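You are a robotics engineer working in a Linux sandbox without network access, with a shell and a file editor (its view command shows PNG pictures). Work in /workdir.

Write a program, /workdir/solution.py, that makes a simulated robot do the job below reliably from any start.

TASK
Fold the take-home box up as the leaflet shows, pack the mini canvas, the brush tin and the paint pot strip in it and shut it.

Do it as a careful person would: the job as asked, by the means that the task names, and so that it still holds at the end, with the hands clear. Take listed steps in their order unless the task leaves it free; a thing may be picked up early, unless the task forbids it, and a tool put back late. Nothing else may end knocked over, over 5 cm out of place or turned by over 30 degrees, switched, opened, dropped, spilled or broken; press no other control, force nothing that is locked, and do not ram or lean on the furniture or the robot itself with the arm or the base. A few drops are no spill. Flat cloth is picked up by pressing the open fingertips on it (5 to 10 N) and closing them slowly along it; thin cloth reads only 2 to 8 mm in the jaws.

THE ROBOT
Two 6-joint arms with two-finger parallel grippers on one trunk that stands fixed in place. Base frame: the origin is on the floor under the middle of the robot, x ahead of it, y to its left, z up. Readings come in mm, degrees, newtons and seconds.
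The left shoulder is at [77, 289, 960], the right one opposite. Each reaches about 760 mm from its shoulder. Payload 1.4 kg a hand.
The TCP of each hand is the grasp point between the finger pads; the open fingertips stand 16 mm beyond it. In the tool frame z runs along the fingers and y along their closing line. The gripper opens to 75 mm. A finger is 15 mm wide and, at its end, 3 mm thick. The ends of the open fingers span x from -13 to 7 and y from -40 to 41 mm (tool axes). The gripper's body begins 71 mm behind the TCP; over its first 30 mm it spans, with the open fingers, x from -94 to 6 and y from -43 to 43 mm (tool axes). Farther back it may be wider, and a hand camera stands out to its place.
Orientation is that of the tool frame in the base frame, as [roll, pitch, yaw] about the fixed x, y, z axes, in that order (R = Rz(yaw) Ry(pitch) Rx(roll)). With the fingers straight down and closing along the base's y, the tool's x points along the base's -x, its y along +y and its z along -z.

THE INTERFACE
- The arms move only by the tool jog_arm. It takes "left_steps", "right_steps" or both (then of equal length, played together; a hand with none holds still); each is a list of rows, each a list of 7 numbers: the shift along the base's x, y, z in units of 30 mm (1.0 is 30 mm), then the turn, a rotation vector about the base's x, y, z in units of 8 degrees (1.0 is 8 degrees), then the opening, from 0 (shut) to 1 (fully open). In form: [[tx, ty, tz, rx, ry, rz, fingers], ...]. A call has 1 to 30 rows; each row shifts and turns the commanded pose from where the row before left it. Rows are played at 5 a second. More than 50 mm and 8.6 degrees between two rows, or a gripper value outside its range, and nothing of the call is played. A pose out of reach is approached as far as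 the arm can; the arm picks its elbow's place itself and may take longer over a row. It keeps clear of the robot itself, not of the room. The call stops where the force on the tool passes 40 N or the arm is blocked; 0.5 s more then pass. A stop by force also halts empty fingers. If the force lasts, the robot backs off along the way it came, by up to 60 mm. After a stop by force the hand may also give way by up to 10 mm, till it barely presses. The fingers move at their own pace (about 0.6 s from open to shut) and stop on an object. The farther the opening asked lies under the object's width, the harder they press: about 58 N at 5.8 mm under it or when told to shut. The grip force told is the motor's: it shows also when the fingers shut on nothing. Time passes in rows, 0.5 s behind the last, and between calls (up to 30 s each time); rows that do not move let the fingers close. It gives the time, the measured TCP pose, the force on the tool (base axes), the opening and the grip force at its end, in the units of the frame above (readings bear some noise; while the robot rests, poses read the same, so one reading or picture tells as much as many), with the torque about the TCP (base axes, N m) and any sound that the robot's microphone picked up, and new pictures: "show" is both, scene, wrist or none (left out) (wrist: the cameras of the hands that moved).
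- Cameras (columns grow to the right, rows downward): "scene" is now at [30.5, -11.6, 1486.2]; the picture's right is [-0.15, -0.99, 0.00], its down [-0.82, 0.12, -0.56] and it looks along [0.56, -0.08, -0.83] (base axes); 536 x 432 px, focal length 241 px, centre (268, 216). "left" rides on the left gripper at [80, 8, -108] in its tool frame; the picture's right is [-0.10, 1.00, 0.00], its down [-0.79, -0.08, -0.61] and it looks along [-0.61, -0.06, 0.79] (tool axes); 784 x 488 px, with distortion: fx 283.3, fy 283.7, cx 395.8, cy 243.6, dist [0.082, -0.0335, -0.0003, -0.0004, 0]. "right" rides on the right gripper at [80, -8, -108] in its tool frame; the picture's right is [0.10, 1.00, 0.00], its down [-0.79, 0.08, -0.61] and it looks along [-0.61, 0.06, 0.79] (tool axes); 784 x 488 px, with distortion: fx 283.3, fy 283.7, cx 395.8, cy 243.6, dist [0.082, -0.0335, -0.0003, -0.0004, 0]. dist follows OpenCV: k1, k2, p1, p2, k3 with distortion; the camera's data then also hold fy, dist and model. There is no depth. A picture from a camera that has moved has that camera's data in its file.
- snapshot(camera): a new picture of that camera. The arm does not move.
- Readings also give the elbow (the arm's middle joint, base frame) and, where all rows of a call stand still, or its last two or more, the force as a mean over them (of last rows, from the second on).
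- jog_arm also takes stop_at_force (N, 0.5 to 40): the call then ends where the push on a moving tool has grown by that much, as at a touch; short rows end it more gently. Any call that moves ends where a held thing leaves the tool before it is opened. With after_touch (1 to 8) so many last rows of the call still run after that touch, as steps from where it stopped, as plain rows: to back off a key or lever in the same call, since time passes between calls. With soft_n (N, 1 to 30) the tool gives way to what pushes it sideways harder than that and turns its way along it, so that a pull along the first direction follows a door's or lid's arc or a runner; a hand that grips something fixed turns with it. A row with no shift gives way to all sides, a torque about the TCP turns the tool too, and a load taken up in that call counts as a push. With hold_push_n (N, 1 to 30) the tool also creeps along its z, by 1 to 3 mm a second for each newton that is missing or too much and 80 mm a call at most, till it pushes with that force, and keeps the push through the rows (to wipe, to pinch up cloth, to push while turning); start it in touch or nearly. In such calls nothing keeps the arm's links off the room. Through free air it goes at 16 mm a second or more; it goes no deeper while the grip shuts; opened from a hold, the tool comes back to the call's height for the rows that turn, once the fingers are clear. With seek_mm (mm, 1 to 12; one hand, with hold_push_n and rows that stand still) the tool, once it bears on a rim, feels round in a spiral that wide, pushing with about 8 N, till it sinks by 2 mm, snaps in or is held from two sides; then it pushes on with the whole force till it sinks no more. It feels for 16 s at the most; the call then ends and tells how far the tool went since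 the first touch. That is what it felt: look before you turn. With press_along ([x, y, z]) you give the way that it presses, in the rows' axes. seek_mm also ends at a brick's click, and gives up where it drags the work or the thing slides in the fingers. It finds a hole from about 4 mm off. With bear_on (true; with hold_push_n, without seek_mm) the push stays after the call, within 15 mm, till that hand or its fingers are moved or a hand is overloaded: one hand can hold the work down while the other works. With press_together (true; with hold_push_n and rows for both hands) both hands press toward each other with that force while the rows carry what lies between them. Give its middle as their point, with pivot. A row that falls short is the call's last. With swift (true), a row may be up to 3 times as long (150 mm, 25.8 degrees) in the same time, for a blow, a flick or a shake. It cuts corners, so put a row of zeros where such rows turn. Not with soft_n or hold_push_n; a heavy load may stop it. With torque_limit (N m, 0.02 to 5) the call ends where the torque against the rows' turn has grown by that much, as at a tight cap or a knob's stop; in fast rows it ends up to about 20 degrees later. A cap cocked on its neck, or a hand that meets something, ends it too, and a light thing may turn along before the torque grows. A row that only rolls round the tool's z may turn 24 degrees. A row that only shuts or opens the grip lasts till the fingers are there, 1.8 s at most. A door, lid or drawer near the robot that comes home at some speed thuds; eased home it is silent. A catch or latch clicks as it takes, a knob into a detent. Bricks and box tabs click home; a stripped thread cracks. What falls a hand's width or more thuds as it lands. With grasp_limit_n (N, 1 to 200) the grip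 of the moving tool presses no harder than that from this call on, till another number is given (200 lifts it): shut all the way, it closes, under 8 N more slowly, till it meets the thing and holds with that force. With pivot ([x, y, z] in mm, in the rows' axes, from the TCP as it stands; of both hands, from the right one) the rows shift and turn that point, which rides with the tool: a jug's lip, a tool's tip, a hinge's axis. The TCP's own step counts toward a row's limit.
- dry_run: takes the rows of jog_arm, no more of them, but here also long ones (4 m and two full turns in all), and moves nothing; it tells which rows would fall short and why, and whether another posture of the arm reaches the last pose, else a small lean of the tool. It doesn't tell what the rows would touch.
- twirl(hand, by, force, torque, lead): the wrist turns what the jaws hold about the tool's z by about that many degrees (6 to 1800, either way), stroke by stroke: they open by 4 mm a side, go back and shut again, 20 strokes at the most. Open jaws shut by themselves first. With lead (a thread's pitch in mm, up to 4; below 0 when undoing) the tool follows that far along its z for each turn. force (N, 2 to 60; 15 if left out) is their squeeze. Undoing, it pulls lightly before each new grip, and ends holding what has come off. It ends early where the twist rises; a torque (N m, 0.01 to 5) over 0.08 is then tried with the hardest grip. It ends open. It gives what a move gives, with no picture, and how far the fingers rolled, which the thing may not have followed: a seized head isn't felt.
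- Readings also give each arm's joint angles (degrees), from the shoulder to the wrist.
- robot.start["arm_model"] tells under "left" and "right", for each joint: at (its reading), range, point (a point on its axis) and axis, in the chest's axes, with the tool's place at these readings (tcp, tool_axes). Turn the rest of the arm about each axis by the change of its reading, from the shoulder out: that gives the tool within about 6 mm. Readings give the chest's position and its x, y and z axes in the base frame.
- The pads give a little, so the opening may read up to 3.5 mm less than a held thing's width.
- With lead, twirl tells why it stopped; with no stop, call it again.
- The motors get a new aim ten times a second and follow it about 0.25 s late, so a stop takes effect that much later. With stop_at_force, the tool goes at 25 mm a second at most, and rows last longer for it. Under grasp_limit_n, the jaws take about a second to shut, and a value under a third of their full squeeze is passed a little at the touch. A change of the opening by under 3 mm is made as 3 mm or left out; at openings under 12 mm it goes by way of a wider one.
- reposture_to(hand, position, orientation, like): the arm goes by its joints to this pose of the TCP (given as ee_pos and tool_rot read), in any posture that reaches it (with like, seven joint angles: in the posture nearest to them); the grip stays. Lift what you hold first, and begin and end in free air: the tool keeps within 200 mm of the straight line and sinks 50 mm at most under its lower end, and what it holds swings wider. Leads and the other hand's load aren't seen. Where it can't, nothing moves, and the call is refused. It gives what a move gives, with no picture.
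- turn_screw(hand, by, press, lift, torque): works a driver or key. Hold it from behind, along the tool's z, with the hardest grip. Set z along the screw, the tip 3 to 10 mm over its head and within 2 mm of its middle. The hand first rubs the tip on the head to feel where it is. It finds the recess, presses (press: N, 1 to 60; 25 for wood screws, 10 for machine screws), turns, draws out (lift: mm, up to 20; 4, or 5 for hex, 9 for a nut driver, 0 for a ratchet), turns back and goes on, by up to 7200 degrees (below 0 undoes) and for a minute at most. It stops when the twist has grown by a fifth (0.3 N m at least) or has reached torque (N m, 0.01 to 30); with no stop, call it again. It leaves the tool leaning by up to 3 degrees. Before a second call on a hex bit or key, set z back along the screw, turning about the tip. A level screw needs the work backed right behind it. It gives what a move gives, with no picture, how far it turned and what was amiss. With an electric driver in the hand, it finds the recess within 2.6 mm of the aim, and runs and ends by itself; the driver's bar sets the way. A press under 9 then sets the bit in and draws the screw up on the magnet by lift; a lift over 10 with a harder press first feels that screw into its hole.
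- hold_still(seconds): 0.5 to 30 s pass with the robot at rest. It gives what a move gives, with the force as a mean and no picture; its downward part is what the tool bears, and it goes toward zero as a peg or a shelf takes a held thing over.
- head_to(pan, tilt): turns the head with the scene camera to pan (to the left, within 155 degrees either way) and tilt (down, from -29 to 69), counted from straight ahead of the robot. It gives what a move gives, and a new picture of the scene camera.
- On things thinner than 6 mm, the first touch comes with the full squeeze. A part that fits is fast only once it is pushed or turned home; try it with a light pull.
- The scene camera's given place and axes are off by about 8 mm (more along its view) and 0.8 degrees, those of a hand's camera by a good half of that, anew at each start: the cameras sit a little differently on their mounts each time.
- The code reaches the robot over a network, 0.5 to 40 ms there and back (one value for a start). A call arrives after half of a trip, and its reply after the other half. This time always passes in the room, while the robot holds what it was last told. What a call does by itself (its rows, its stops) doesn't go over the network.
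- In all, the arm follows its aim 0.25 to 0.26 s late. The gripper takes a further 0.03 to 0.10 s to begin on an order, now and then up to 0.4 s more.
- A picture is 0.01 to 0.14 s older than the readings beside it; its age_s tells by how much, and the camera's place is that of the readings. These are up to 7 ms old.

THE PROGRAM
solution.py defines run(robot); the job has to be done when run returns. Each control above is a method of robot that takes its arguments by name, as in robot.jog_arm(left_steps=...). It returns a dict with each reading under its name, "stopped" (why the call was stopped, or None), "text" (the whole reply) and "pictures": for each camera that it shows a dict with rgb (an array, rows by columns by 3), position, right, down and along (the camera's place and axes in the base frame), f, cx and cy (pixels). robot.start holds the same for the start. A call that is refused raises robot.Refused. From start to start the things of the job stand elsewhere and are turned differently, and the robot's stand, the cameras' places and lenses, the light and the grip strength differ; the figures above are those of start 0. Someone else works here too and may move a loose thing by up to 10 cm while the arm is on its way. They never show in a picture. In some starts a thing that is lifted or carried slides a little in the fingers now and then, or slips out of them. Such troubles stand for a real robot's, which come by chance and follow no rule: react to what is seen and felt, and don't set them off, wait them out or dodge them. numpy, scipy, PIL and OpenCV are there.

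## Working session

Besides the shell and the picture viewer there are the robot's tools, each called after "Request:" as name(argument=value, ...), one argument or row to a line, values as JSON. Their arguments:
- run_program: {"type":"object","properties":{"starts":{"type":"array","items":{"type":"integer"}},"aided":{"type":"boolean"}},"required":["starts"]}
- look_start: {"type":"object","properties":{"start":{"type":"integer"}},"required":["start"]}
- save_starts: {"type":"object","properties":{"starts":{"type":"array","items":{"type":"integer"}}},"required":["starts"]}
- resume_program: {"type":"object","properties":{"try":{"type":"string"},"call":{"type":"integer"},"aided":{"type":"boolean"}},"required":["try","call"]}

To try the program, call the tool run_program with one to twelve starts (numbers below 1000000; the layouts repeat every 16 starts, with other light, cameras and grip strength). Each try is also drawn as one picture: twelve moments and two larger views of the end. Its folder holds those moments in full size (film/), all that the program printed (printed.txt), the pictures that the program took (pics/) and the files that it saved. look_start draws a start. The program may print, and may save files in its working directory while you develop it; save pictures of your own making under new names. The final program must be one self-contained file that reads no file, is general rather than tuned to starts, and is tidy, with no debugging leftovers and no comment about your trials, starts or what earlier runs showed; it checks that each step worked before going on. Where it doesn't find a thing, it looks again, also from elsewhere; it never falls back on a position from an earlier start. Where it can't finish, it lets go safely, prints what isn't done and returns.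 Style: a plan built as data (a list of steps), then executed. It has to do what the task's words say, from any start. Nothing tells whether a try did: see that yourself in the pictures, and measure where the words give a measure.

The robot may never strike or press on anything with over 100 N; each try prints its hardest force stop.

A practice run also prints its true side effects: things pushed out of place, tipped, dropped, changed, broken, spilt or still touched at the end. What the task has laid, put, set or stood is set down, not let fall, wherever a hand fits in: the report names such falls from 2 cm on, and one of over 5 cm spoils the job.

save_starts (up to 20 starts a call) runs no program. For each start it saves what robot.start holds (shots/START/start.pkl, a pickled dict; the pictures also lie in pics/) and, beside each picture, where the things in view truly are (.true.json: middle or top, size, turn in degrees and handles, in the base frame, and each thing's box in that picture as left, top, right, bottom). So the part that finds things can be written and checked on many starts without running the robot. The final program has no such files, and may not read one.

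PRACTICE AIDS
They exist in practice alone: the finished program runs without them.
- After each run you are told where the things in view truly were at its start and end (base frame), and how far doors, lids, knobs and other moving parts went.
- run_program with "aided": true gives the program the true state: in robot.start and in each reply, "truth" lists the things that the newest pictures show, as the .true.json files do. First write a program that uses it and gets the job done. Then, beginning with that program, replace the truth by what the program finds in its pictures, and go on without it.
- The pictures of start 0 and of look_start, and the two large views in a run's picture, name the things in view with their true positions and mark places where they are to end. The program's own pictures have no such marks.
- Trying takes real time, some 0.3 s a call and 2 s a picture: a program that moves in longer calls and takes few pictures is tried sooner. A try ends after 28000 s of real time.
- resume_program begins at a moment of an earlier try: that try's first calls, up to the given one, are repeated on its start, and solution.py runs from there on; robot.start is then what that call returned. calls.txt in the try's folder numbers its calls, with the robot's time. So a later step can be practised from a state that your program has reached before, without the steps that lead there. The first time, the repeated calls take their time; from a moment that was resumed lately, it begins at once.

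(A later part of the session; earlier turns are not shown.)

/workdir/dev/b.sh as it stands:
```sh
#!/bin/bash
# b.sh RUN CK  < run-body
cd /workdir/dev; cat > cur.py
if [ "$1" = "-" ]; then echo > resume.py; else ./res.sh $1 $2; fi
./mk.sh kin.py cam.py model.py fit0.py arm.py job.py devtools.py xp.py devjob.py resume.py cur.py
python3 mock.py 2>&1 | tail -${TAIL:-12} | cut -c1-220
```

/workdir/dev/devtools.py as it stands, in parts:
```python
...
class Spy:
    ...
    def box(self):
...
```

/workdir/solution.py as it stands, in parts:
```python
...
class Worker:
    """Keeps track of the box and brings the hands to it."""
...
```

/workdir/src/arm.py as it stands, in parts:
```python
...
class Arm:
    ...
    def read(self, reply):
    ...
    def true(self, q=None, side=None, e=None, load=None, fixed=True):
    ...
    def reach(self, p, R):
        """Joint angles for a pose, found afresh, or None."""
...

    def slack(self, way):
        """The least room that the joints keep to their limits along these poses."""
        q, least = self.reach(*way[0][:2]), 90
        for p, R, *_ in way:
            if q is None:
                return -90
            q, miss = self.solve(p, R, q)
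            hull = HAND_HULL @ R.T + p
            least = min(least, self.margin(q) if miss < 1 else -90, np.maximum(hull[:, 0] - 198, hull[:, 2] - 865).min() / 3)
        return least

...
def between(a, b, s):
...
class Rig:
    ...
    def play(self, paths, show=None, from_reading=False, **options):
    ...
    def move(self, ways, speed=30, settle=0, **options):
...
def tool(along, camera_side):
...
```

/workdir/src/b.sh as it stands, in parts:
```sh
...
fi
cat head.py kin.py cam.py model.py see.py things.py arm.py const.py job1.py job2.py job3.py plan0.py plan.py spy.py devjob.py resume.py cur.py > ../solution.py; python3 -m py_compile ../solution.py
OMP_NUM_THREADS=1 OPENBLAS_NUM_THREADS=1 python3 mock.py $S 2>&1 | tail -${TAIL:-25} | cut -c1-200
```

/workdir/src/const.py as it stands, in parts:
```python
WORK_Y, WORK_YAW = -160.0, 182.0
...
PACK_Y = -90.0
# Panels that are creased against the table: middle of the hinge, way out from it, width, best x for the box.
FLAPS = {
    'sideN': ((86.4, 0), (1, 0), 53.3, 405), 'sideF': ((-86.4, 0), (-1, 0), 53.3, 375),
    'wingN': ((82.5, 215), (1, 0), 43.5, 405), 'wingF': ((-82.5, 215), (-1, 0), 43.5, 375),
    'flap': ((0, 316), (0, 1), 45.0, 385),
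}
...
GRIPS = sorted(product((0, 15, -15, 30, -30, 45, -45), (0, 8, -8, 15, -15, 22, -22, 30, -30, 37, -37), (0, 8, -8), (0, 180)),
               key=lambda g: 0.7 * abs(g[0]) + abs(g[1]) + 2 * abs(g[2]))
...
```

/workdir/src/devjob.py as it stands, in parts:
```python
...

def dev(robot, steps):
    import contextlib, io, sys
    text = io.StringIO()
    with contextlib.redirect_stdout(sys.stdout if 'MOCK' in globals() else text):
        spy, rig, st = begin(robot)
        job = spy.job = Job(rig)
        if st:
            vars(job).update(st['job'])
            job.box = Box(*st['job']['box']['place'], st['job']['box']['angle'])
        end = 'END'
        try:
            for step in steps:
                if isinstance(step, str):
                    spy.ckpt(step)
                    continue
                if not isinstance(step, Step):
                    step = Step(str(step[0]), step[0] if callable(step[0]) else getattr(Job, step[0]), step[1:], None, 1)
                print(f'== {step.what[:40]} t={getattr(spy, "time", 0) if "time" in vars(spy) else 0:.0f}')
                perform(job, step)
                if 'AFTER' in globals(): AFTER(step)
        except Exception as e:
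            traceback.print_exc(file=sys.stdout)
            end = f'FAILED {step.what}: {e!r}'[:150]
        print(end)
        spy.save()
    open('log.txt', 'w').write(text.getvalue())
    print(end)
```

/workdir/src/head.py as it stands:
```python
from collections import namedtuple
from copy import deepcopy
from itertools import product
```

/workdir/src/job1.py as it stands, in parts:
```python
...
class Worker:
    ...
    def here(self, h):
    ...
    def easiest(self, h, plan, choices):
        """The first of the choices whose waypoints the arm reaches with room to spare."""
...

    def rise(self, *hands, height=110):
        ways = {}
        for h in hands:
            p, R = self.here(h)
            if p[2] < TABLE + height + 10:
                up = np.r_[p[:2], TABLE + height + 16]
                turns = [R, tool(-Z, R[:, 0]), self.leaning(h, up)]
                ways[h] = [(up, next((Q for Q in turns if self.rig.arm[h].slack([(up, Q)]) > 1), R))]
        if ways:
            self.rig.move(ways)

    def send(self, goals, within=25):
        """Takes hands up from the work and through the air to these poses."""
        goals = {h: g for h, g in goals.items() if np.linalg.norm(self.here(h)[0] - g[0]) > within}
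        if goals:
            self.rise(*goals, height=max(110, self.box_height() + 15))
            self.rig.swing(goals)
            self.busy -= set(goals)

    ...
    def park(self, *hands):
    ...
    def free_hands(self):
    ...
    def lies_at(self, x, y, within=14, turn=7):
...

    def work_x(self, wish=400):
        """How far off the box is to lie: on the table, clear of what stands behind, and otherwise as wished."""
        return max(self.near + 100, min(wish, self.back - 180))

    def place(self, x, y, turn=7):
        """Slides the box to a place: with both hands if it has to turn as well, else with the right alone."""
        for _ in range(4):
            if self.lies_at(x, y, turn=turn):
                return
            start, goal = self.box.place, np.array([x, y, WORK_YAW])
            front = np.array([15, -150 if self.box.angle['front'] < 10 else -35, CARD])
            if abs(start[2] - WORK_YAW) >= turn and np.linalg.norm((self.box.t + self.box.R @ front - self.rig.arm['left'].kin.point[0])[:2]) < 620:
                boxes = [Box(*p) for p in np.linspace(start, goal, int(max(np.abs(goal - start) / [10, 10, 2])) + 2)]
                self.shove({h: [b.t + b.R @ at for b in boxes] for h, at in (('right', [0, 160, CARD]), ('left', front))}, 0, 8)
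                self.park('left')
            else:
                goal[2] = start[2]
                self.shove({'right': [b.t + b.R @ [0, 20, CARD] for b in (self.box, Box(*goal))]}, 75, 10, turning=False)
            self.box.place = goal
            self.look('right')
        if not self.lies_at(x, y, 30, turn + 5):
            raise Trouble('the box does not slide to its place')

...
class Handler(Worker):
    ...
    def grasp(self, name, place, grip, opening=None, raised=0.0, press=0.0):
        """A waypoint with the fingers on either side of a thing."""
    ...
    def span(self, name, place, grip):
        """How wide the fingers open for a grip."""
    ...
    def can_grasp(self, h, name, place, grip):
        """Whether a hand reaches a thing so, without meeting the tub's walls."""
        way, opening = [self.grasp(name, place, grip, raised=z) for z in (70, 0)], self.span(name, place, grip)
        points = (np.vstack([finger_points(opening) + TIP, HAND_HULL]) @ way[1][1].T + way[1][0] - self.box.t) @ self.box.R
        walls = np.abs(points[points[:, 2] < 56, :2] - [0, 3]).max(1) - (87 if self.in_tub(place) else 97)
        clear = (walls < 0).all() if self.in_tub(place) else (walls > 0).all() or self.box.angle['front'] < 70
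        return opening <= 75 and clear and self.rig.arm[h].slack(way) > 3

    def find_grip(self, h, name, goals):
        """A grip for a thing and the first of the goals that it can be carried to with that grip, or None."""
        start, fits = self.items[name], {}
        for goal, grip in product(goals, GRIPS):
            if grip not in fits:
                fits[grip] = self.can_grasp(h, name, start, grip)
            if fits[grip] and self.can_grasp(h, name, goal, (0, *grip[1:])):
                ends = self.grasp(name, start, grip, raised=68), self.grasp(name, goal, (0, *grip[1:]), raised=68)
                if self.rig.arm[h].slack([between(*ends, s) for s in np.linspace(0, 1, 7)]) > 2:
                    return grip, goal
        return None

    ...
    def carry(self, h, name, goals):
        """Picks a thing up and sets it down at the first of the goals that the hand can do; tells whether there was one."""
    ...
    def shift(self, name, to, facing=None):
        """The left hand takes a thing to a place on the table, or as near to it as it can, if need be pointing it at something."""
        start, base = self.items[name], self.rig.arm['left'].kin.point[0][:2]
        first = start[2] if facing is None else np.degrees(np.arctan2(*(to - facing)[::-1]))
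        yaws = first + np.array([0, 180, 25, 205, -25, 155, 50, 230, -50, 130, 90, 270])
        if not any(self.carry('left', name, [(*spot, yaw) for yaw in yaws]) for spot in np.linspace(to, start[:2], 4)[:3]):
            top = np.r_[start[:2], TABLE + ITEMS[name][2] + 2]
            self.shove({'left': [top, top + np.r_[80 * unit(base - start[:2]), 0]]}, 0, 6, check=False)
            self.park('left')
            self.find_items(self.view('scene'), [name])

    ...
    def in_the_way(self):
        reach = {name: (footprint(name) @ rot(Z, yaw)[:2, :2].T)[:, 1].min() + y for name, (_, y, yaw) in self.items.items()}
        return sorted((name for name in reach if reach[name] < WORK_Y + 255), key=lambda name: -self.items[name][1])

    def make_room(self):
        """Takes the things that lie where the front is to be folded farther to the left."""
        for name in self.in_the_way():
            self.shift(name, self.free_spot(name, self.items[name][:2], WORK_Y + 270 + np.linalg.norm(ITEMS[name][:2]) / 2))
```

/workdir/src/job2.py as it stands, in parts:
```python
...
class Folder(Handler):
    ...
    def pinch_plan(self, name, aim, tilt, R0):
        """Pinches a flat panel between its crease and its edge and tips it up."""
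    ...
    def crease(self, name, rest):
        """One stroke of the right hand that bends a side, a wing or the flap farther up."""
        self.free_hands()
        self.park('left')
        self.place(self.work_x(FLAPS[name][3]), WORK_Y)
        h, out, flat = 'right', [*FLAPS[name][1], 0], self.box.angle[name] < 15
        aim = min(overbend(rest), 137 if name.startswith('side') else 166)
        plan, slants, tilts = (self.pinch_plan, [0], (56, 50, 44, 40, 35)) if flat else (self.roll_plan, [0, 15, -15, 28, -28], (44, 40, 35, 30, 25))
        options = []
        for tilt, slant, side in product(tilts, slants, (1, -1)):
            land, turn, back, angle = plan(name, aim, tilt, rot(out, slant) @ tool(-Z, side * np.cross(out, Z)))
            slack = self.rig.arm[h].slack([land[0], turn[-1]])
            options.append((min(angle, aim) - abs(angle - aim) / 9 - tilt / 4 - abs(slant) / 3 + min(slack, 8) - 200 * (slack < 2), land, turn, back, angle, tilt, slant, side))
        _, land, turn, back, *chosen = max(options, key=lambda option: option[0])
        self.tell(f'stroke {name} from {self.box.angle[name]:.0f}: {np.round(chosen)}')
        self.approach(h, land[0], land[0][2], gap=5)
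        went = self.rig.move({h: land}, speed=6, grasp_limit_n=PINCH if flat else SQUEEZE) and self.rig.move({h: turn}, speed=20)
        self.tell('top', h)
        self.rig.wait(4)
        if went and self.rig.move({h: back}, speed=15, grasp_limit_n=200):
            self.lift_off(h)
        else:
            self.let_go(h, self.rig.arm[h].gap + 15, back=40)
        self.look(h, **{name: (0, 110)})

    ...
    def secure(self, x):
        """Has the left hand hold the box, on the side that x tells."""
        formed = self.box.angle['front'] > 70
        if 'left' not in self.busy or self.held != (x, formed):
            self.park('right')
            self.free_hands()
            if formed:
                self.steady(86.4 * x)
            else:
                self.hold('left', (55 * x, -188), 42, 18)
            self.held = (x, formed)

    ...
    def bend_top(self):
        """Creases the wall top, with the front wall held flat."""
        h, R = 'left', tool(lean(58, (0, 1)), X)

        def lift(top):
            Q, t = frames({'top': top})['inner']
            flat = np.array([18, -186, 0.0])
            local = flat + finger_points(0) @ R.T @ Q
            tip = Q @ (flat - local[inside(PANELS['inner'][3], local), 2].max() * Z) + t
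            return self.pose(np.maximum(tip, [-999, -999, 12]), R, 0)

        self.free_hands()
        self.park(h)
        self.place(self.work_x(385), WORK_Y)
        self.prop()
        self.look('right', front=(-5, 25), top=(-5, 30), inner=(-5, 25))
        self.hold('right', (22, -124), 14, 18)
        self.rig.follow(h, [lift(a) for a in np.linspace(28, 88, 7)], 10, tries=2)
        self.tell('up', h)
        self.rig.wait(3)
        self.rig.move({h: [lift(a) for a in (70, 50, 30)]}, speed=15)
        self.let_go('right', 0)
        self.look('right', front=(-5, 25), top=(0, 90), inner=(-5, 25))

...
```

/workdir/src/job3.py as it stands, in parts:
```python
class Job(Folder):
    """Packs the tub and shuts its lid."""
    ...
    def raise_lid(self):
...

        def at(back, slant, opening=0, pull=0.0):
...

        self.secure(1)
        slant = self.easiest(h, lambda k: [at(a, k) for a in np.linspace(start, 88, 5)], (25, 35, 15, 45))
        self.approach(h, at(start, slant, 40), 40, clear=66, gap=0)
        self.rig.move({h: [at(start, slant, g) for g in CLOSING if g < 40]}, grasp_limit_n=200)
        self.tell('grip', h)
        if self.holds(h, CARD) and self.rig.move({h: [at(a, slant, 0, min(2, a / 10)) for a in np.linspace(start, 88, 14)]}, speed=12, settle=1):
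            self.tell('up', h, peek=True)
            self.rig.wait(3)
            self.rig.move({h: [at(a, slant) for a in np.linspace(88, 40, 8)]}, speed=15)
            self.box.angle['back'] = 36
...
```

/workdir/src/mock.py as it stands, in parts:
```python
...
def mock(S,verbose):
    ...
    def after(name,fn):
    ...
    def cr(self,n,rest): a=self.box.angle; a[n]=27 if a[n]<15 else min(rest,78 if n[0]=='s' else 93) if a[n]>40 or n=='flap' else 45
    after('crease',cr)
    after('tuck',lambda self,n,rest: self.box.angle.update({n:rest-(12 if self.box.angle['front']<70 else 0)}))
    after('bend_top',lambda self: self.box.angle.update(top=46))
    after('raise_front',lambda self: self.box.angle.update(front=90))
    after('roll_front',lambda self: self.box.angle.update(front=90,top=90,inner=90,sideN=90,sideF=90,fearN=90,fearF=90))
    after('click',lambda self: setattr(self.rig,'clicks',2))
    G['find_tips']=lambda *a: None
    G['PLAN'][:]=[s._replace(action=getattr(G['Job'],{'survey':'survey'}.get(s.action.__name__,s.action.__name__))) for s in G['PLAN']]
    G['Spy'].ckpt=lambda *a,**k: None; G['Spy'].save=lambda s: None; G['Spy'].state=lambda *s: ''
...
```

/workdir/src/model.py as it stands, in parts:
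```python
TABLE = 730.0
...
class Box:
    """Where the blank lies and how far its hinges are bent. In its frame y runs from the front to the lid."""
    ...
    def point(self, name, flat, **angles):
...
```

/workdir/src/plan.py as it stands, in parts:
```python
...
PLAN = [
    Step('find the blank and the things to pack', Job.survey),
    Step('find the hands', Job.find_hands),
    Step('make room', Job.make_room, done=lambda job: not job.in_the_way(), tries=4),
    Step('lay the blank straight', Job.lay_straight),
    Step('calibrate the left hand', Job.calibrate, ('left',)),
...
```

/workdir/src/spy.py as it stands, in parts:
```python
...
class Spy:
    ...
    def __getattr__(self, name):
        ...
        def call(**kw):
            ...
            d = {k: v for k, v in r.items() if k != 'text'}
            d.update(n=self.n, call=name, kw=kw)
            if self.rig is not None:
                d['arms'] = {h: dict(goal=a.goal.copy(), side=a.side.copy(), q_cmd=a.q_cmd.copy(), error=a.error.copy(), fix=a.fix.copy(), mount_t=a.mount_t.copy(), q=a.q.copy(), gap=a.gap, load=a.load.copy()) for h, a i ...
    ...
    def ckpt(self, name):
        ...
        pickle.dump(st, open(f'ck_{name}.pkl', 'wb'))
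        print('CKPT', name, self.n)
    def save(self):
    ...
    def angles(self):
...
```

```bash
cd /workdir/src; python3 - <<'E'
s=open('job1.py').read()
s=s.replace('''        start, fits = self.items[name], {}
        for goal, grip in product(goals, GRIPS):
            if grip not in fits:
                fits[grip] = self.can_grasp(h, name, start, grip)
            if fits[grip] and self.can_grasp(h, name, goal, (0, *grip[1:])):
''','''        start, fits = tuple(self.items[name]), cache(lambda place, grip: self.can_grasp(h, name, place, grip))
        for goal, grip in product(goals, GRIPS):
            if fits(start, grip) and fits(goal, (0, *grip[1:])):
''')
s=s.replace('''        if not any(self.carry('left', name, [(*spot, yaw) for yaw in yaws]) for spot in np.linspace(to, start[:2], 4)[:3]):
''','''        if not self.carry('left', name, [(*spot, yaw) for spot in np.linspace(to, start[:2], 4)[:3] for yaw in yaws]):
''')
s=s.replace("        way, opening = [self.grasp(name, place, grip, raised=z) for z in (70, 0)], self.span(name, place, grip)\n",
"""        way, opening = [self.grasp(name, place, grip, raised=z) for z in (70, 0)], self.span(name, place, grip)
        if np.linalg.norm(way[1][0] - 170 * way[1][1][:, 2] - self.rig.arm[h].kin.point[1]) > 640:
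            return False
""") if 0 else s
open('job1.py','w').write(s)
open('head.py','w').write("from collections import namedtuple\nfrom copy import deepcopy\nfrom functools import cache\nfrom itertools import product\n")
s=open('job3.py').read()
s=s.replace("        slant = self.easiest(h, lambda k: [at(a, k) for a in np.linspace(start, 88, 5)], (25, 35, 15, 45))\n","        aim, slant = self.easiest(h, lambda c: [at(a, c[1]) for a in np.linspace(start, c[0], 5)], list(product((88, 80, 72), (25, 35, 15, 45))))\n")
s=s.replace("np.linspace(start, 88, 14)","np.linspace(start, aim, 14)").replace("np.linspace(88, 40, 8)","np.linspace(aim, 38, 8)")
open('job3.py','w').write(s)
s=open('mock.py').read()
s=s.replace("    after('crease',cr)\n","""    after('crease',cr)
    sh=J.shove
    def shove(self,paths,*a,**k):
        sh(self,paths,*a,**k)
        if k.get('check') is False:
            n=min(self.items,key=lambda n: np.linalg.norm(self.items[n][:2]-paths['left'][0][:2])); self.items[n][:2]=paths['left'][-1][:2]; print('   shoved',n)
    J.shove=shove
""")
open('mock.py','w').write(s)
E
time S="0 1 2 4 5 6 7 8 9 10 11 12 13 14 15" FAST=1 TAIL=150 ./b.sh - <<'E'
def run(robot): dev(robot, PLAN)
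E
```

```text
   shoved brush tin
Traceback (most recent call last):
  File "solution.py", line 1800, in dev
    perform(job, step)
    ~~~~~~~^^^^^^^^^^^
  File "solution.py", line 1661, in perform
    raise Trouble(trouble)
x.Trouble: the right hand cannot reach [ 577. -154.  818.] None
FAILED fold the far side up: Trouble(Trouble('the right hand cannot reach [ 577. -154.  818.] None'))
mock 0: sim 152s cpu 9.0s
Traceback (most recent call last):
  File "solution.py", line 1653, in perform
    step.action(job, *step.args)
    ~~~~~~~~~~~^^^^^^^^^^^^^^^^^
  File "solution.py", line 1553, in pack
    if any(self.carry(h, name, slot) for h in ('right', 'left')):
       ~~~^^^^^^^^^^^^^^^^^^^^^^^^^^^^^^^^^^^^^^^^^^^^^^^^^^^^^^
  File "solution.py", line 1553, in <genexpr>
  File "solution.py", line 1233, in carry
    self.look(h)
    ~~~~~~~~~^^^
  File "/workdir/src/mock.py", line 26, in look
    def look(self,*hands,guesses=(),**k): self.watch(*[h for h in hands if h not in self.busy])
                                          ~~~~~~~~~~^^^^^^^^^^^^^^^^^^^^^^^^^^^^^^^^^^^^^^^^^^^
  File "solution.py", line 957, in watch
    self.send(goals)
    ~~~~~~~~~^^^^^^^
  File "solution.py", line 939, in send
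    self.rise(*goals, height=max(110, self.box_height() + 15))
    ~~~~~~~~~^^^^^^^^^^^^^^^^^^^^^^^^^^^^^^^^^^^^^^^^^^^^^^^^^
  File "solution.py", line 933, in rise
    self.rig.move(ways)
    ~~~~~~~~~~~~~^^^^^^
  File "solution.py", line 766, in move
    paths = {h: self.joint_path(self.arm[h], way, speed) for h, way in ways.items()}
                ~~~~~~~~~~~~~~~^^^^^^^^^^^^^^^^^^^^^^^^^
  File "solution.py", line 716, in joint_path
    raise Trouble(f'the {arm.name} hand cannot reach {np.round(p)} {np.round(q)}')
x.Trouble: the left hand cannot reach [ 380. -105.  856.] [ 53.  85.  -3.  89.  86. -27.]
During handling of the above exception, another exception occurred:
  File "solution.py", line 1800, in dev
    perform(job, step)
    ~~~~~~~^^^^^^^^^^^
  File "solution.py", line 1659, in perform
    job.start_over()
    ~~~~~~~~~~~~~~^^
  File "solution.py", line 1069, in start_over
    self.park('left')
    ~~~~~~~~~^^^^^^^^
  File "solution.py", line 947, in park
    self.send({h: (np.array([290.0, 400 if h == 'left' else -440, 930]), DOWN, 75) for h in hands})
    ~~~~~~~~~^^^^^^^^^^^^^^^^^^^^^^^^^^^^^^^^^^^^^^^^^^^^^^^^^^^^^^^^^^^^^^^^^^^^^^^^^^^^^^^^^^^^^^
FAILED pack the mini canvas: Trouble('the left hand cannot reach [ 380. -105.  856.] [ 53.  85.  -3.  89.  86. -27.]')
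mock 1: sim 876s cpu 18.3s
Traceback (most recent call last):
  File "solution.py", line 1800, in dev
    perform(job, step)
    ~~~~~~~^^^^^^^^^^^
  File "solution.py", line 1661, in perform
    raise Trouble(trouble)
x.Trouble: the right hand cannot reach [ 565. -158.  818.] None
FAILED fold the far side up: Trouble(Trouble('the right hand cannot reach [ 565. -158.  818.] None'))
mock 2: sim 111s cpu 3.5s
mock 4: sim 1079s cpu 22.4s
mock 5: sim 1086s cpu 18.8s
mock 6: sim 1009s cpu 19.2s
mock 7: sim 1106s cpu 21.1s
mock 8: sim 1054s cpu 16.6s
mock 9: sim 1037s cpu 20.2s
   tight left 0 -3
mock 10: sim 1034s cpu 18.6s
mock 11: sim 1108s cpu 19.6s
mock 12: sim 1085s cpu 23.1s
mock 13: sim 1077s cpu 21.0s
Traceback (most recent call last):
  File "solution.py", line 1800, in dev
    perform(job, step)
    ~~~~~~~^^^^^^^^^^^
  File "solution.py", line 1661, in perform
    raise Trouble(trouble)
x.Trouble: the right hand cannot reach [ 573. -154.  818.] None
FAILED fold the far side up: Trouble(Trouble('the right hand cannot reach [ 573. -154.  818.] None'))
mock 14: sim 163s cpu 6.8s
mock 15: sim 1117s cpu 23.8s
real	2m12.595s
user	4m22.502s
sys	0m0.195s
```

```bash
cd /workdir/src; cat > t3.py <<'E'
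exec(open('load.py').read())
for f in ('head','const','job1','job2','job3'): exec(open(f+'.py').read())
st=pickle.load(open('/workdir/shots/0/start.pkl','rb'))
class R_: start=st
j=Job(Rig(R_)); arm=j.rig.arm['right']
for name,dy in (('sideF',0),('sideF',-50),('sideF',-100),('wingF',0),('wingF',50)):
  o=[]
  for x in range(385,440,10):
    j.box=Box(x,-160+dy,182); out=[-1,0,0]
    best=-99;
    for side in (1,-1):
        land,turn,back,a=j.pinch_plan(name,60,56,tool(-Z,side*np.cross(out,Z)))
        p,R=land[0][:2]
        best=max(best,arm.slack([land[0],turn[-1]]))
        if best==arm.slack([land[0],turn[-1]]): hi=arm.slack([(np.r_[p[:2],TABLE+88],R)]); mid=arm.slack([(np.r_[p[:2],TABLE+50],R)])
    o.append(f'{x}:{best:.0f}/{mid:.0f}/{hi:.0f}')
  print(name,dy,*o)
E
python3 t3.py
```

```text
sideF 0 385:11/18/18 395:15/18/18 405:18/18/18 415:20/16/9 425:19/19/14 435:19/17/10
sideF -50 385:11/24/24 395:15/24/24 405:18/24/22 415:21/24/20 425:24/23/17 435:24/20/13
sideF -100 385:11/30/27 395:15/30/25 405:18/29/23 415:21/27/20 425:25/24/17 435:26/21/14
wingF 0 385:12/31/24 395:15/28/22 405:18/26/20 415:22/23/17 425:25/20/13 435:23/22/16
wingF 50 385:12/32/26 395:15/30/24 405:18/28/22 415:22/26/19 425:25/23/16 435:27/22/16
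```

```bash
cd /workdir/src; python3 - <<'E'
s=open('job1.py').read()
s=s.replace('''    def work_x(self, wish=400):
        """How far off the box is to lie: on the table, clear of what stands behind, and otherwise as wished."""
        return max(self.near + 100, min(wish, self.back - 180))''','''    def work_x(self, wish=400, margin=100):
        """How far off the box is to lie: on the table, clear of what stands behind, and otherwise as wished."""
        return max(self.near + margin, min(wish, self.back - 180))''')
a=s.index("    def rise("); b=s.index("    def send(")
s=s[:a]+'''    def rise(self, *hands, height=110):
        """Lifts hands straight up; one that is stretched out too far for that goes the rest of the way by its shoulder."""
        for h in hands:
            arm, (p, R) = self.rig.arm[h], self.here(h)
            if p[2] < TABLE + height + 10:
                ups = [(np.r_[p[:2], z], Q) for z in np.linspace(TABLE + height + 16, p[2], 4)[:3] for Q in (R, tool(-Z, R[:, 0]))]
                up = next((up for up in ups if arm.slack([between((p, R), up, s) for s in (0.25, 0.5, 0.75, 1)], arm.goal) > 2), None)
                if up is not None:
                    self.rig.move({h: [up]})
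                path = [arm.goal]
                while arm.true(path[-1])[0][2] < TABLE + height + 10:
                    path.append(path[-1] - [0, 2.5, 0, 0, 0, 0])
                if path[1:]:
                    self.rig.play({h: [(q, arm.opening, np.zeros(6)) for q in path[1:]]})

'''+s[b:]
open('job1.py','w').write(s)
s=open('arm.py').read()
s=s.replace('''    def slack(self, way):
        """The least room that the joints keep to their limits along these poses."""
        q, least = self.reach(*way[0][:2]), 90
''','''    def slack(self, way, q=None):
        """The least room that the joints keep to their limits along these poses."""
        q, least = self.reach(*way[0][:2]) if q is None else q, 90
''')
open('arm.py','w').write(s)
s=open('const.py').read()
s=s.replace("53.3, 405)","53.3, (405, 100))").replace("53.3, 375)","53.3, (375, 58))").replace("43.5, 405)","43.5, (405, 100))").replace("43.5, 375)","43.5, (375, 58))").replace("45.0, 385)","45.0, (385, 70))").replace("width, best x for the box.","width, the box's best x and its least way in from the table's edge.")
open('const.py','w').write(s)
s=open('job2.py').read()
s=s.replace("self.work_x(FLAPS[name][3])","self.work_x(*FLAPS[name][3])")
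s=s.replace("""        if 'left' not in self.busy or self.held != (x, formed):
            self.park('right')
            self.free_hands()
""","""        if 'left' not in self.busy or self.held != (x, formed):
            self.free_hands()
            if self.box.place[0] < self.near + 82:
                self.park('left')
                self.place(self.work_x(385), self.box.place[1])
            self.park('right')
""")
open('job2.py','w').write(s)
E
time S="0 1 2 14 10 3" FAST=1 TAIL=150 ./b.sh - <<'E' | grep -v '^  *\(File\|~\|\^\)'
def run(robot): dev(robot, PLAN)
E
```

```text
   shoved brush tin
   tight right 0 -90
Traceback (most recent call last):
x.Trouble: the right hand cannot reach [547. -37. 819.] None
FAILED turn the far front ear in: Trouble(Trouble('the right hand cannot reach [547. -37. 819.] None'))
mock 0: sim 451s cpu 11.8s
mock 1: sim 1109s cpu 21.0s
   tight right 0 -90
Traceback (most recent call last):
x.Trouble: the right hand cannot reach [535. -37. 819.] None
FAILED turn the far front ear in: Trouble(Trouble('the right hand cannot reach [535. -37. 819.] None'))
mock 2: sim 415s cpu 7.2s
   tight right 0 -90
Traceback (most recent call last):
x.Trouble: the right hand cannot reach [543. -37. 819.] None
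FAILED turn the far front ear in: Trouble(Trouble('the right hand cannot reach [543. -37. 819.] None'))
mock 14: sim 466s cpu 10.0s
   tight left 0 -3
mock 10: sim 1033s cpu 19.9s
mock 3: sim 1071s cpu 19.0s
real	0m48.913s
user	1m29.578s
sys	0m0.157s
```

```bash
cd /workdir/src; python3 - <<'E'
s=open('job2.py').read()
s=s.replace("""            if self.box.place[0] < self.near + 82:
                self.park('left')
                self.place(self.work_x(385), self.box.place[1])
            self.park('right')
""","""            goal = self.work_x(395), self.box.place[1] if formed else WORK_Y - 1.4 * max(0, self.work_x(395) - 410)
            if not self.lies_at(*goal, within=22):
                self.park('left')
                self.place(*goal)
            self.park('right')
""")
open('job2.py','w').write(s)
E
time S="0 2 14 10" FAST=1 TAIL=150 ./b.sh - <<'E' | grep -v '^  *\(File\|~\|\^\)'
def run(robot): dev(robot, PLAN)
E
```

```text
   shoved brush tin
Traceback (most recent call last):
x.Trouble: the left hand cannot reach [445. -85. 797.] [39. 77. 24. 69. 80. 42.]
FAILED fold the front wall up and roll it over the ears: Trouble(Trouble('the left hand cannot reach [445. -85. 797.] [39. 77. 24. 69. 80. 42.]'))
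mock 0: sim 705s cpu 12.5s
Traceback (most recent call last):
x.Trouble: the left hand cannot reach [433. -87. 794.] [40. 84.  8. 79. 82. 43.]
FAILED fold the front wall up and roll it over the ears: Trouble(Trouble('the left hand cannot reach [433. -87. 794.] [40. 84.  8. 79. 82. 43.]'))
mock 2: sim 675s cpu 8.7s
Traceback (most recent call last):
x.Trouble: the left hand cannot reach [441. -85. 797.] [39. 83. 11. 76. 80. 42.]
FAILED fold the front wall up and roll it over the ears: Trouble(Trouble('the left hand cannot reach [441. -85. 797.] [39. 83. 11. 76. 80. 42.]'))
mock 14: sim 720s cpu 10.8s
   tight left 0 -3
mock 10: sim 1033s cpu 19.6s
real	0m32.701s
user	0m52.291s
sys	0m0.093s
```

```bash
cd /workdir/src; python3 - <<'E'
s=open('job1.py').read()
s=s.replace('''    def place(self, x, y, turn=7):''','''    def front_place(self):
        """Where the box is to lie while its front is folded: the farther off, the more to the left."""
        x = self.work_x(385, 62)
        return x, WORK_Y + 0.8 * max(0, x - 385)

    def place(self, x, y, turn=7):''')
s=s.replace("reach[name] < WORK_Y + 255","reach[name] < self.front_place()[1] + 255").replace("self.items[name][:2], WORK_Y + 270 +","self.items[name][:2], self.front_place()[1] + 270 +")
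open('job1.py','w').write(s)
s=open('job2.py').read()
s=s.replace("self.place(self.work_x(385), WORK_Y)","self.place(*self.front_place())")
open('job2.py','w').write(s)
E
time S="0 2 14 1 6" FAST=1 TAIL=150 ./b.sh - <<'E' | grep -v '^  *\(File\|~\|\^\)'
def run(robot): dev(robot, PLAN)
E
```

```text
   shoved brush tin
mock 0: sim 1215s cpu 33.5s
mock 2: sim 1138s cpu 26.2s
mock 14: sim 1227s cpu 30.7s
mock 1: sim 1109s cpu 20.1s
mock 6: sim 1010s cpu 18.9s
real	1m13.218s
user	2m9.800s
sys	0m0.160s
```

```bash
cd /workdir; df -h . | tail -1; du -sh runs; ls runs/078_start14/pics | head -8; ls runs/078_start14/pics | wc -l; python3 -c "
import pickle
L=pickle.load(open('runs/078_start14/log.pkl','rb'))
print([(d['n'],list(d['pictures'])) for d in L if d.get('pictures')])"; ls -la runs/078_start14 | head -20
```

```text
/dev/vda        252G  3.1G   79G   4% /
1.7G	runs
000_left.json
000_left.png
000_right.json
000_right.png
000_scene.json
000_scene.png
002_scene.json
002_scene.png
32
[(2, ['scene']), (4, ['left']), (5, ['right']), (7, ['left']), (16, ['scene']), (18, ['left']), (27, ['scene']), (29, ['left']), (39, ['scene']), (41, ['left']), (51, ['scene']), (53, ['left']), (62, ['scene'])]
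total 13868
drwxr-xr-x  4 agent agent     4096 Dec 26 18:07 .
drwxr-xr-x 93 agent agent     4096 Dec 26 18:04 ..
-rw-r--r--  1 agent agent     1114 Jan  1  1970 calls.txt
drwxr-xr-x  2 agent agent     4096 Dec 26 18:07 film
-rw-r--r--  1 agent agent  1499838 Jan  1  1970 film.png
-rw-r--r--  1 agent agent 12595915 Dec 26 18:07 log.pkl
-rw-r--r--  1 agent agent     1173 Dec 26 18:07 log.txt
drwxr-xr-x  2 agent agent     4096 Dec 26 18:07 pics
-rw-r--r--  1 agent agent       55 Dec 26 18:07 printed.txt
-rw-r--r--  1 agent agent    67345 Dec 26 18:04 solution.py
```

```bash
cd /workdir/src; python3 - <<'E'
s=open('devjob.py').read()
s=s.replace("def dev(robot, steps):",'''LOOKS = []
def _record():
    view, look, register = Worker.view, Worker.look, Worker.register
    def v(self, name, doubt=None):
        w = view(self, name, doubt)
        LOOKS.append(dict(kind='view', n=self.rig.robot.n, name=name, doubt=w.doubt[::3], cam=deepcopy(vars(w.cam)), prior=self.box and deepcopy(vars(self.box)), truth=self.rig.robot.angles(), tbox=self.rig.robot.truth.get('take-home box'), offset=self.rig.robot.__dict__.get('offset')))
        return w
    def l(self, *hands, **k):
        LOOKS.append(dict(kind='look', n=self.rig.robot.n, hands=hands, k=k))
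        return look(self, *hands, **k)
    v.__name__, l.__name__ = 'view', 'look'
    Worker.view, Worker.look = v, l
_record()

def dev(robot, steps):''')
s=s.replace("""                print(f'== {step.what[:40]} t""","""                if step in PLAN and PLAN.index(step) > 2: spy.ckpt(str(PLAN.index(step)))
                print(f'== {step.what[:40]} t""")
s=s.replace("        spy.save()\n","        spy.save()\n        if 'MOCK' not in globals(): pickle.dump(LOOKS, open('looks.pkl', 'wb'))\n")
open('devjob.py','w').write(s)
s=open('spy.py').read()
s=s.replace("            d.update(n=self.n, call=name, kw=kw)\n","            d.update(n=self.n, call=name, kw=kw, pictures={c: {k: v for k, v in p.items() if k != 'rgb'} for c, p in (r.get('pictures') or {}).items()})\n")
s=s.replace("        print('CKPT', name, self.n)","        print('CKPT', name, self.n, end=' ')")
open('spy.py','w').write(s)
E
S="3" FAST=1 ./b.sh - <<'E'
def run(robot): dev(robot, PLAN)
E
python3 - <<'E'
import re
print(len(open('/workdir/solution.py').read().split('\n')))
E
python3 -m pyflakes ../solution.py 2>/dev/null | head
```

```text
mock 3: sim 1071s cpu 17.8s
1840
```

Request:
run_program(
  starts=[3,14,6,9],
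  aided=true,
)

```text
start 3: the program ran to its end; ended at 1359 s after 792 calls; force stops 1, the hardest at 40 N; side effects: none; picture: runs/079_start3/film.png
truly, at the start (base frame, mm): take-home box middle [417.0, -124.0, 731.0], turned 177.0 degrees; mini canvas middle [399.0, 162.0, 738.0], turned -160.0 degrees; take-home box inside top [417.0, -126.0, 733.0], turned 177.0 degrees; brush tin middle [417.0, 246.0, 738.0], turned 3.0 degrees; paint pot strip middle [281.0, 88.0, 739.0], turned -134.0 degrees; take-home box inner wall middle [427.0, 54.0, 731.0], turned to -0.0 degrees (shut 90.0, open 0.0); take-home box right side middle [304.0, -118.0, 731.0], turned to 0.0 degrees (shut 90.0, open 0.0); take-home box wall top middle [425.0, 24.0, 731.0], turned to -0.0 degrees (shut 90.0, open 0.0); take-home box right front ear middle [311.0, 0.0, 731.0], turned to -0.0 degrees (shut 90.0, open 0.0); take-home box front wall middle [423.0, -6.0, 731.0], turned to -0.0 degrees (shut 90.0, open 0.0); take-home box right back ear middle [298.0, -235.0, 731.0], turned to 0.0 degrees (shut 90.0, open 0.0); take-home box back wall middle [411.0, -242.0, 731.0], turned to -0.0 degrees (shut 90.0, open 0.0); take-home box left front ear middle [536.0, -12.0, 731.0], turned to -0.0 degrees (shut 90.0, open 0.0); take-home box left side middle [530.0, -130.0, 731.0], turned to 0.0 degrees (shut 90.0, open 0.0); box leaflet middle [657.0, 44.0, 863.0], turned -90.0 degrees; take-home box right lid wing middle [302.0, -353.0, 731.0], turned to 0.0 degrees (shut 90.0, open 0.0)
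truly, at the end (base frame, mm): take-home box middle [382.0, -99.0, 732.0], turned -179.0 degrees; mini canvas middle [418.0, -109.0, 741.0], turned 90.0 degrees; take-home box inside top [382.0, -101.0, 733.0], turned -179.0 degrees; brush tin middle [368.0, -107.0, 741.0], turned -87.0 degrees; paint pot strip middle [326.0, -119.0, 742.0], turned -87.0 degrees; take-home box right lid wing middle [301.0, -335.0, 752.0], turned to 85.3 degrees (shut 90.0, open 0.0); take-home box lid flap middle [386.0, -439.0, 736.0], turned to 12.3 degrees (shut 90.0, open 0.0); take-home box wall top middle [381.0, -11.0, 784.0], turned to 92.8 degrees (shut 90.0, open 0.0); take-home box lid middle [385.0, -331.0, 731.0], turned to 0.0 degrees (shut 90.0, open 0.0); take-home box front wall middle [381.0, -8.0, 758.0], turned to 89.5 degrees (shut 90.0, open 0.0); take-home box inner wall middle [381.0, -15.0, 758.0], turned to 86.4 degrees (shut 90.0, open 0.0); take-home box left lid wing middle [472.0, -333.0, 751.0], turned to 73.4 degrees (shut 90.0, open 0.0); take-home box right back ear middle [325.0, -186.0, 758.0], turned to 94.2 degrees (shut 90.0, open 0.0); take-home box back wall middle [383.0, -218.0, 731.0], turned to -0.0 degrees (shut 90.0, open 0.0); take-home box right side middle [295.0, -100.0, 758.0], turned to 89.5 degrees (shut 90.0, open 0.0); take-home box left back ear middle [440.0, -185.0, 758.0], turned to 94.4 degrees (shut 90.0, open 0.0)
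truly, parts that move: take-home box inner wall turns from 90 (shut) to 0 (open) degrees: -0 at the start, -0 to 108.1 on the way, 86.4 at the end; take-home box right side turns from 90 (shut) to 0 (open) degrees: 0 at the start, 0 to 135.2 on the way, 89.5 at the end; take-home box wall top turns from 90 (shut) to 0 (open) degrees: -0 at the start, -0.3 to 93.3 on the way, 92.8 at the end; take-home box right front ear turns from 90 (shut) to 0 (open) degrees: -0 at the start, -1.8 to 144.6 on the way, 89.6 at the end; take-home box front wall turns from 90 (shut) to 0 (open) degrees: -0 at the start, -2.1 to 91.1 on the way, 89.5 at the end; take-home box right back ear turns from 90 (shut) to 0 (open) degrees: 0 at the start, -1.8 to 161.9 on the way, 94.2 at the end; take-home box back wall turns from 90 (shut) to 0 (open) degrees: -0 at the start, -2.1 to 2 on the way, -0 at the end; take-home box left front ear turns from 90 (shut) to 0 (open) degrees: -0 at the start, -0 to 147 on the way, 89.6 at the end
FAILED fold the back wall up: Trouble('it did not come out right')

start 14: the program ran to its end; ended at 1142 s after 684 calls; force stops 1, the hardest at 40 N; side effects: none; picture: runs/079_start14/film.png
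truly, at the start (base frame, mm): take-home box middle [511.0, -311.0, 731.0], turned 167.0 degrees; mini canvas middle [490.0, 84.0, 738.0], turned 90.0 degrees; take-home box inside top [511.0, -313.0, 733.0], turned 167.0 degrees; brush tin middle [606.0, 17.0, 738.0], turned -131.0 degrees; paint pot strip middle [523.0, -66.0, 739.0], turned 179.0 degrees; take-home box right side middle [401.0, -285.0, 731.0], turned to 0.0 degrees (shut 90.0, open 0.0); take-home box right front ear middle [429.0, -171.0, 731.0], turned to -0.0 degrees (shut 90.0, open 0.0); take-home box right back ear middle [374.0, -399.0, 731.0], turned to 0.0 degrees (shut 90.0, open 0.0); take-home box front wall middle [539.0, -196.0, 731.0], turned to -0.0 degrees (shut 90.0, open 0.0); take-home box wall top middle [546.0, -167.0, 731.0], turned to -0.0 degrees (shut 90.0, open 0.0); take-home box inner wall middle [553.0, -139.0, 731.0], turned to -0.0 degrees (shut 90.0, open 0.0); take-home box back wall middle [484.0, -426.0, 731.0], turned to -0.0 degrees (shut 90.0, open 0.0); take-home box right lid wing middle [357.0, -516.0, 731.0], turned to 0.0 degrees (shut 90.0, open 0.0); take-home box left side middle [622.0, -338.0, 731.0], turned to 0.0 degrees (shut 90.0, open 0.0); take-home box left front ear middle [649.0, -223.0, 731.0], turned to -0.0 degrees (shut 90.0, open 0.0); take-home box lid middle [458.0, -536.0, 731.0], turned to 0.0 degrees (shut 90.0, open 0.0)
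truly, at the end (base frame, mm): take-home box middle [288.0, -323.0, 54.0], turned -11.0 degrees; mini canvas middle [488.0, 173.0, 738.0], turned 91.0 degrees; take-home box inside top [287.0, -324.0, 53.0], turned -11.0 degrees; brush tin middle [584.0, 193.0, 738.0], turned -131.0 degrees; paint pot strip middle [423.0, 217.0, 744.0], turned -175.0 degrees
truly, parts that move: take-home box right side turns from 90 (shut) to 0 (open) degrees: 0 at the start, 0 to 134.8 on the way, 88.7 at the end; take-home box right front ear turns from 90 (shut) to 0 (open) degrees: -0 at the start, -1.1 to 144.3 on the way, 89.6 at the end; take-home box right back ear turns from 90 (shut) to 0 (open) degrees: 0 at the start, -1.1 to 163.2 on the way, 93.7 at the end; take-home box front wall turns from 90 (shut) to 0 (open) degrees: -0 at the start, -4.2 to 93.2 on the way, 89.5 at the end; take-home box wall top turns from 90 (shut) to 0 (open) degrees: -0 at the start, -0.2 to 97.7 on the way, 80.5 at the end; take-home box inner wall turns from 90 (shut) to 0 (open) degrees: -0 at the start, -0 to 99.8 on the way, 98.6 at the end; take-home box back wall turns from 90 (shut) to 0 (open) degrees: -0 at the start, -0.7 to 1.9 on the way, -0 at the end; take-home box right lid wing turns from 90 (shut) to 0 (open) degrees: 0 at the start, 0 to 0.6 on the way, 0.3 at the end
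FAILED fold the near wing in: Trouble('the box is not to be seen')

start 6: the program ran to its end; ended at 923 s after 595 calls; force stops 6, the hardest at 46 N; side effects: none; picture: runs/079_start6/film.png
truly, at the start (base frame, mm): take-home box middle [351.0, -124.0, 731.0], turned 152.0 degrees; mini canvas middle [306.0, 176.0, 738.0], turned 157.0 degrees; take-home box inside top [350.0, -126.0, 733.0], turned 152.0 degrees; brush tin middle [402.0, 156.0, 738.0], turned 76.0 degrees; paint pot strip middle [472.0, 198.0, 739.0], turned -101.0 degrees; take-home box right side middle [252.0, -70.0, 731.0], turned to -0.0 degrees (shut 90.0, open 0.0); take-home box front wall middle [407.0, -20.0, 731.0], turned to -0.0 degrees (shut 90.0, open 0.0); take-home box right front ear middle [308.0, 33.0, 731.0], turned to -0.0 degrees (shut 90.0, open 0.0); take-home box wall top middle [422.0, 6.0, 731.0], turned to -0.0 degrees (shut 90.0, open 0.0); take-home box back wall middle [295.0, -228.0, 731.0], turned to -0.0 degrees (shut 90.0, open 0.0); take-home box right back ear middle [196.0, -174.0, 731.0], turned to 0.0 degrees (shut 90.0, open 0.0); take-home box left side middle [451.0, -178.0, 731.0], turned to -0.0 degrees (shut 90.0, open 0.0); take-home box inner wall middle [436.0, 32.0, 731.0], turned to -0.0 degrees (shut 90.0, open 0.0); take-home box left front ear middle [506.0, -75.0, 731.0], turned to -0.0 degrees (shut 90.0, open 0.0); take-home box left back ear middle [395.0, -281.0, 731.0], turned to 0.0 degrees (shut 90.0, open 0.0); take-home box lid middle [241.0, -328.0, 731.0], turned to -0.0 degrees (shut 90.0, open 0.0)
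truly, at the end (base frame, mm): take-home box middle [407.0, -130.0, 731.0], turned 174.0 degrees; mini canvas middle [306.0, 176.0, 738.0], turned 157.0 degrees; take-home box inside top [407.0, -131.0, 733.0], turned 174.0 degrees; brush tin middle [402.0, 156.0, 738.0], turned 76.0 degrees; paint pot strip middle [472.0, 198.0, 739.0], turned -101.0 degrees; take-home box right back ear middle [330.0, -208.0, 766.0], turned to 94.3 degrees (shut 90.0, open 0.0); take-home box right side middle [312.0, -119.0, 757.0], turned to 70.0 degrees (shut 90.0, open 0.0); take-home box left back ear middle [462.0, -224.0, 765.0], turned to 91.3 degrees (shut 90.0, open 0.0); take-home box back wall middle [395.0, -247.0, 731.0], turned to 0.0 degrees (shut 90.0, open 0.0); take-home box right front ear middle [349.0, -31.0, 766.0], turned to 83.2 degrees (shut 90.0, open 0.0); take-home box left side middle [500.0, -140.0, 757.0], turned to 75.5 degrees (shut 90.0, open 0.0); take-home box right lid wing middle [280.0, -352.0, 732.0], turned to 0.4 degrees (shut 90.0, open 0.0); take-home box lid middle [383.0, -360.0, 731.0], turned to -0.0 degrees (shut 90.0, open 0.0); take-home box inner wall middle [420.0, -10.0, 779.0], turned to 63.2 degrees (shut 90.0, open 0.0); take-home box left front ear middle [481.0, -47.0, 764.0], turned to 86.2 degrees (shut 90.0, open 0.0); take-home box front wall middle [420.0, -15.0, 744.0], turned to 27.5 degrees (shut 90.0, open 0.0)
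truly, parts that move: take-home box right side turns from 90 (shut) to 0 (open) degrees: -0 at the start, -0 to 135.2 on the way, 70 at the end; take-home box front wall turns from 90 (shut) to 0 (open) degrees: -0 at the start, -3.9 to 92.5 on the way, 27.5 at the end; take-home box right front ear turns from 90 (shut) to 0 (open) degrees: -0 at the start, -1.7 to 144.3 on the way, 83.2 at the end; take-home box wall top turns from 90 (shut) to 0 (open) degrees: -0 at the start, -0.2 to 92.4 on the way, 50 at the end; take-home box back wall turns from 90 (shut) to 0 (open) degrees: -0 at the start, -3.2 to 2.4 on the way, 0 at the end; take-home box right back ear turns from 90 (shut) to 0 (open) degrees: 0 at the start, -1.7 to 164.7 on the way, 94.3 at the end; take-home box left side turns from 90 (shut) to 0 (open) degrees: -0 at the start, -0 to 135.1 on the way, 75.5 at the end; take-home box inner wall turns from 90 (shut) to 0 (open) degrees: -0 at the start, -0 to 108.7 on the way, 63.2 at the end
FAILED click the tabs into their slots: Trouble('it did not come out right')

start 9: the program ran to its end; ended at 586 s after 350 calls; force stops 0; side effects: none; picture: runs/079_start9/film.png
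truly, at the start (base frame, mm): take-home box middle [443.0, -136.0, 731.0], turned -171.0 degrees; mini canvas middle [403.0, 215.0, 738.0], turned 66.0 degrees; take-home box inside top [444.0, -137.0, 733.0], turned -171.0 degrees; brush tin middle [552.0, 249.0, 738.0], turned 57.0 degrees; paint pot strip middle [486.0, 120.0, 739.0], turned 19.0 degrees; take-home box right front ear middle [314.0, -37.0, 731.0], turned to -0.0 degrees (shut 90.0, open 0.0); take-home box right side middle [332.0, -153.0, 731.0], turned to -0.0 degrees (shut 90.0, open 0.0); take-home box front wall middle [425.0, -19.0, 731.0], turned to -0.0 degrees (shut 90.0, open 0.0); take-home box wall top middle [421.0, 11.0, 731.0], turned to -0.0 degrees (shut 90.0, open 0.0); take-home box inner wall middle [416.0, 40.0, 731.0], turned to -0.0 degrees (shut 90.0, open 0.0); take-home box right back ear middle [350.0, -269.0, 731.0], turned to 0.0 degrees (shut 90.0, open 0.0); take-home box back wall middle [461.0, -253.0, 731.0], turned to -0.0 degrees (shut 90.0, open 0.0); take-home box left front ear middle [537.0, -2.0, 731.0], turned to -0.0 degrees (shut 90.0, open 0.0); take-home box left side middle [555.0, -118.0, 731.0], turned to 0.0 degrees (shut 90.0, open 0.0); take-home box left back ear middle [573.0, -235.0, 731.0], turned to 0.0 degrees (shut 90.0, open 0.0); take-home box right lid wing middle [378.0, -383.0, 731.0], turned to 0.0 degrees (shut 90.0, open 0.0)
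truly, at the end (base frame, mm): take-home box middle [355.0, -162.0, 731.0], turned -172.0 degrees; mini canvas middle [403.0, 215.0, 738.0], turned 66.0 degrees; take-home box inside top [355.0, -164.0, 733.0], turned -172.0 degrees; brush tin middle [552.0, 249.0, 738.0], turned 57.0 degrees; paint pot strip middle [459.0, 309.0, 739.0], turned 18.0 degrees; take-home box back wall middle [371.0, -279.0, 732.0], turned to 0.0 degrees (shut 90.0, open 0.0); take-home box right back ear middle [259.0, -293.0, 732.0], turned to 0.2 degrees (shut 90.0, open 0.0); take-home box right side middle [243.0, -177.0, 732.0], turned to 0.2 degrees (shut 90.0, open 0.0); take-home box left back ear middle [467.0, -265.0, 756.0], turned to 0.2 degrees (shut 90.0, open 0.0); take-home box left side middle [452.0, -149.0, 756.0], turned to 65.5 degrees (shut 90.0, open 0.0); take-home box lid middle [386.0, -391.0, 732.0], turned to -0.0 degrees (shut 90.0, open 0.0); take-home box right lid wing middle [285.0, -408.0, 732.0], turned to 0.1 degrees (shut 90.0, open 0.0); take-home box front wall middle [339.0, -45.0, 732.0], turned to 0.1 degrees (shut 90.0, open 0.0); take-home box right front ear middle [227.0, -60.0, 731.0], turned to -0.2 degrees (shut 90.0, open 0.0); take-home box left front ear middle [436.0, -32.0, 756.0], turned to 0.2 degrees (shut 90.0, open 0.0); take-home box wall top middle [335.0, -15.0, 732.0], turned to -0.1 degrees (shut 90.0, open 0.0)
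truly, parts that move: take-home box right front ear turns from 90 (shut) to 0 (open) degrees: -0 at the start, -0.2 to 0.2 on the way, -0.2 at the end; take-home box right side turns from 90 (shut) to 0 (open) degrees: -0 at the start, -0 to 0.3 on the way, 0.2 at the end; take-home box front wall turns from 90 (shut) to 0 (open) degrees: -0 at the start, -0.1 to 0.6 on the way, 0.1 at the end; take-home box wall top turns from 90 (shut) to 0 (open) degrees: -0 at the start, -0.2 to -0 on the way, -0.1 at the end; take-home box inner wall turns from 90 (shut) to 0 (open) degrees: -0 at the start, -0 to 0.3 on the way, 0.1 at the end; take-home box right back ear turns from 90 (shut) to 0 (open) degrees: 0 at the start, 0 to 0.3 on the way, 0.2 at the end; take-home box back wall turns from 90 (shut) to 0 (open) degrees: -0 at the start, -0 to 0.1 on the way, 0 at the end; take-home box left front ear turns from 90 (shut) to 0 (open) degrees: -0 at the start, -0 to 0.3 on the way, 0.2 at the end
FAILED fold the far side up: Trouble('it did not come out right')
```

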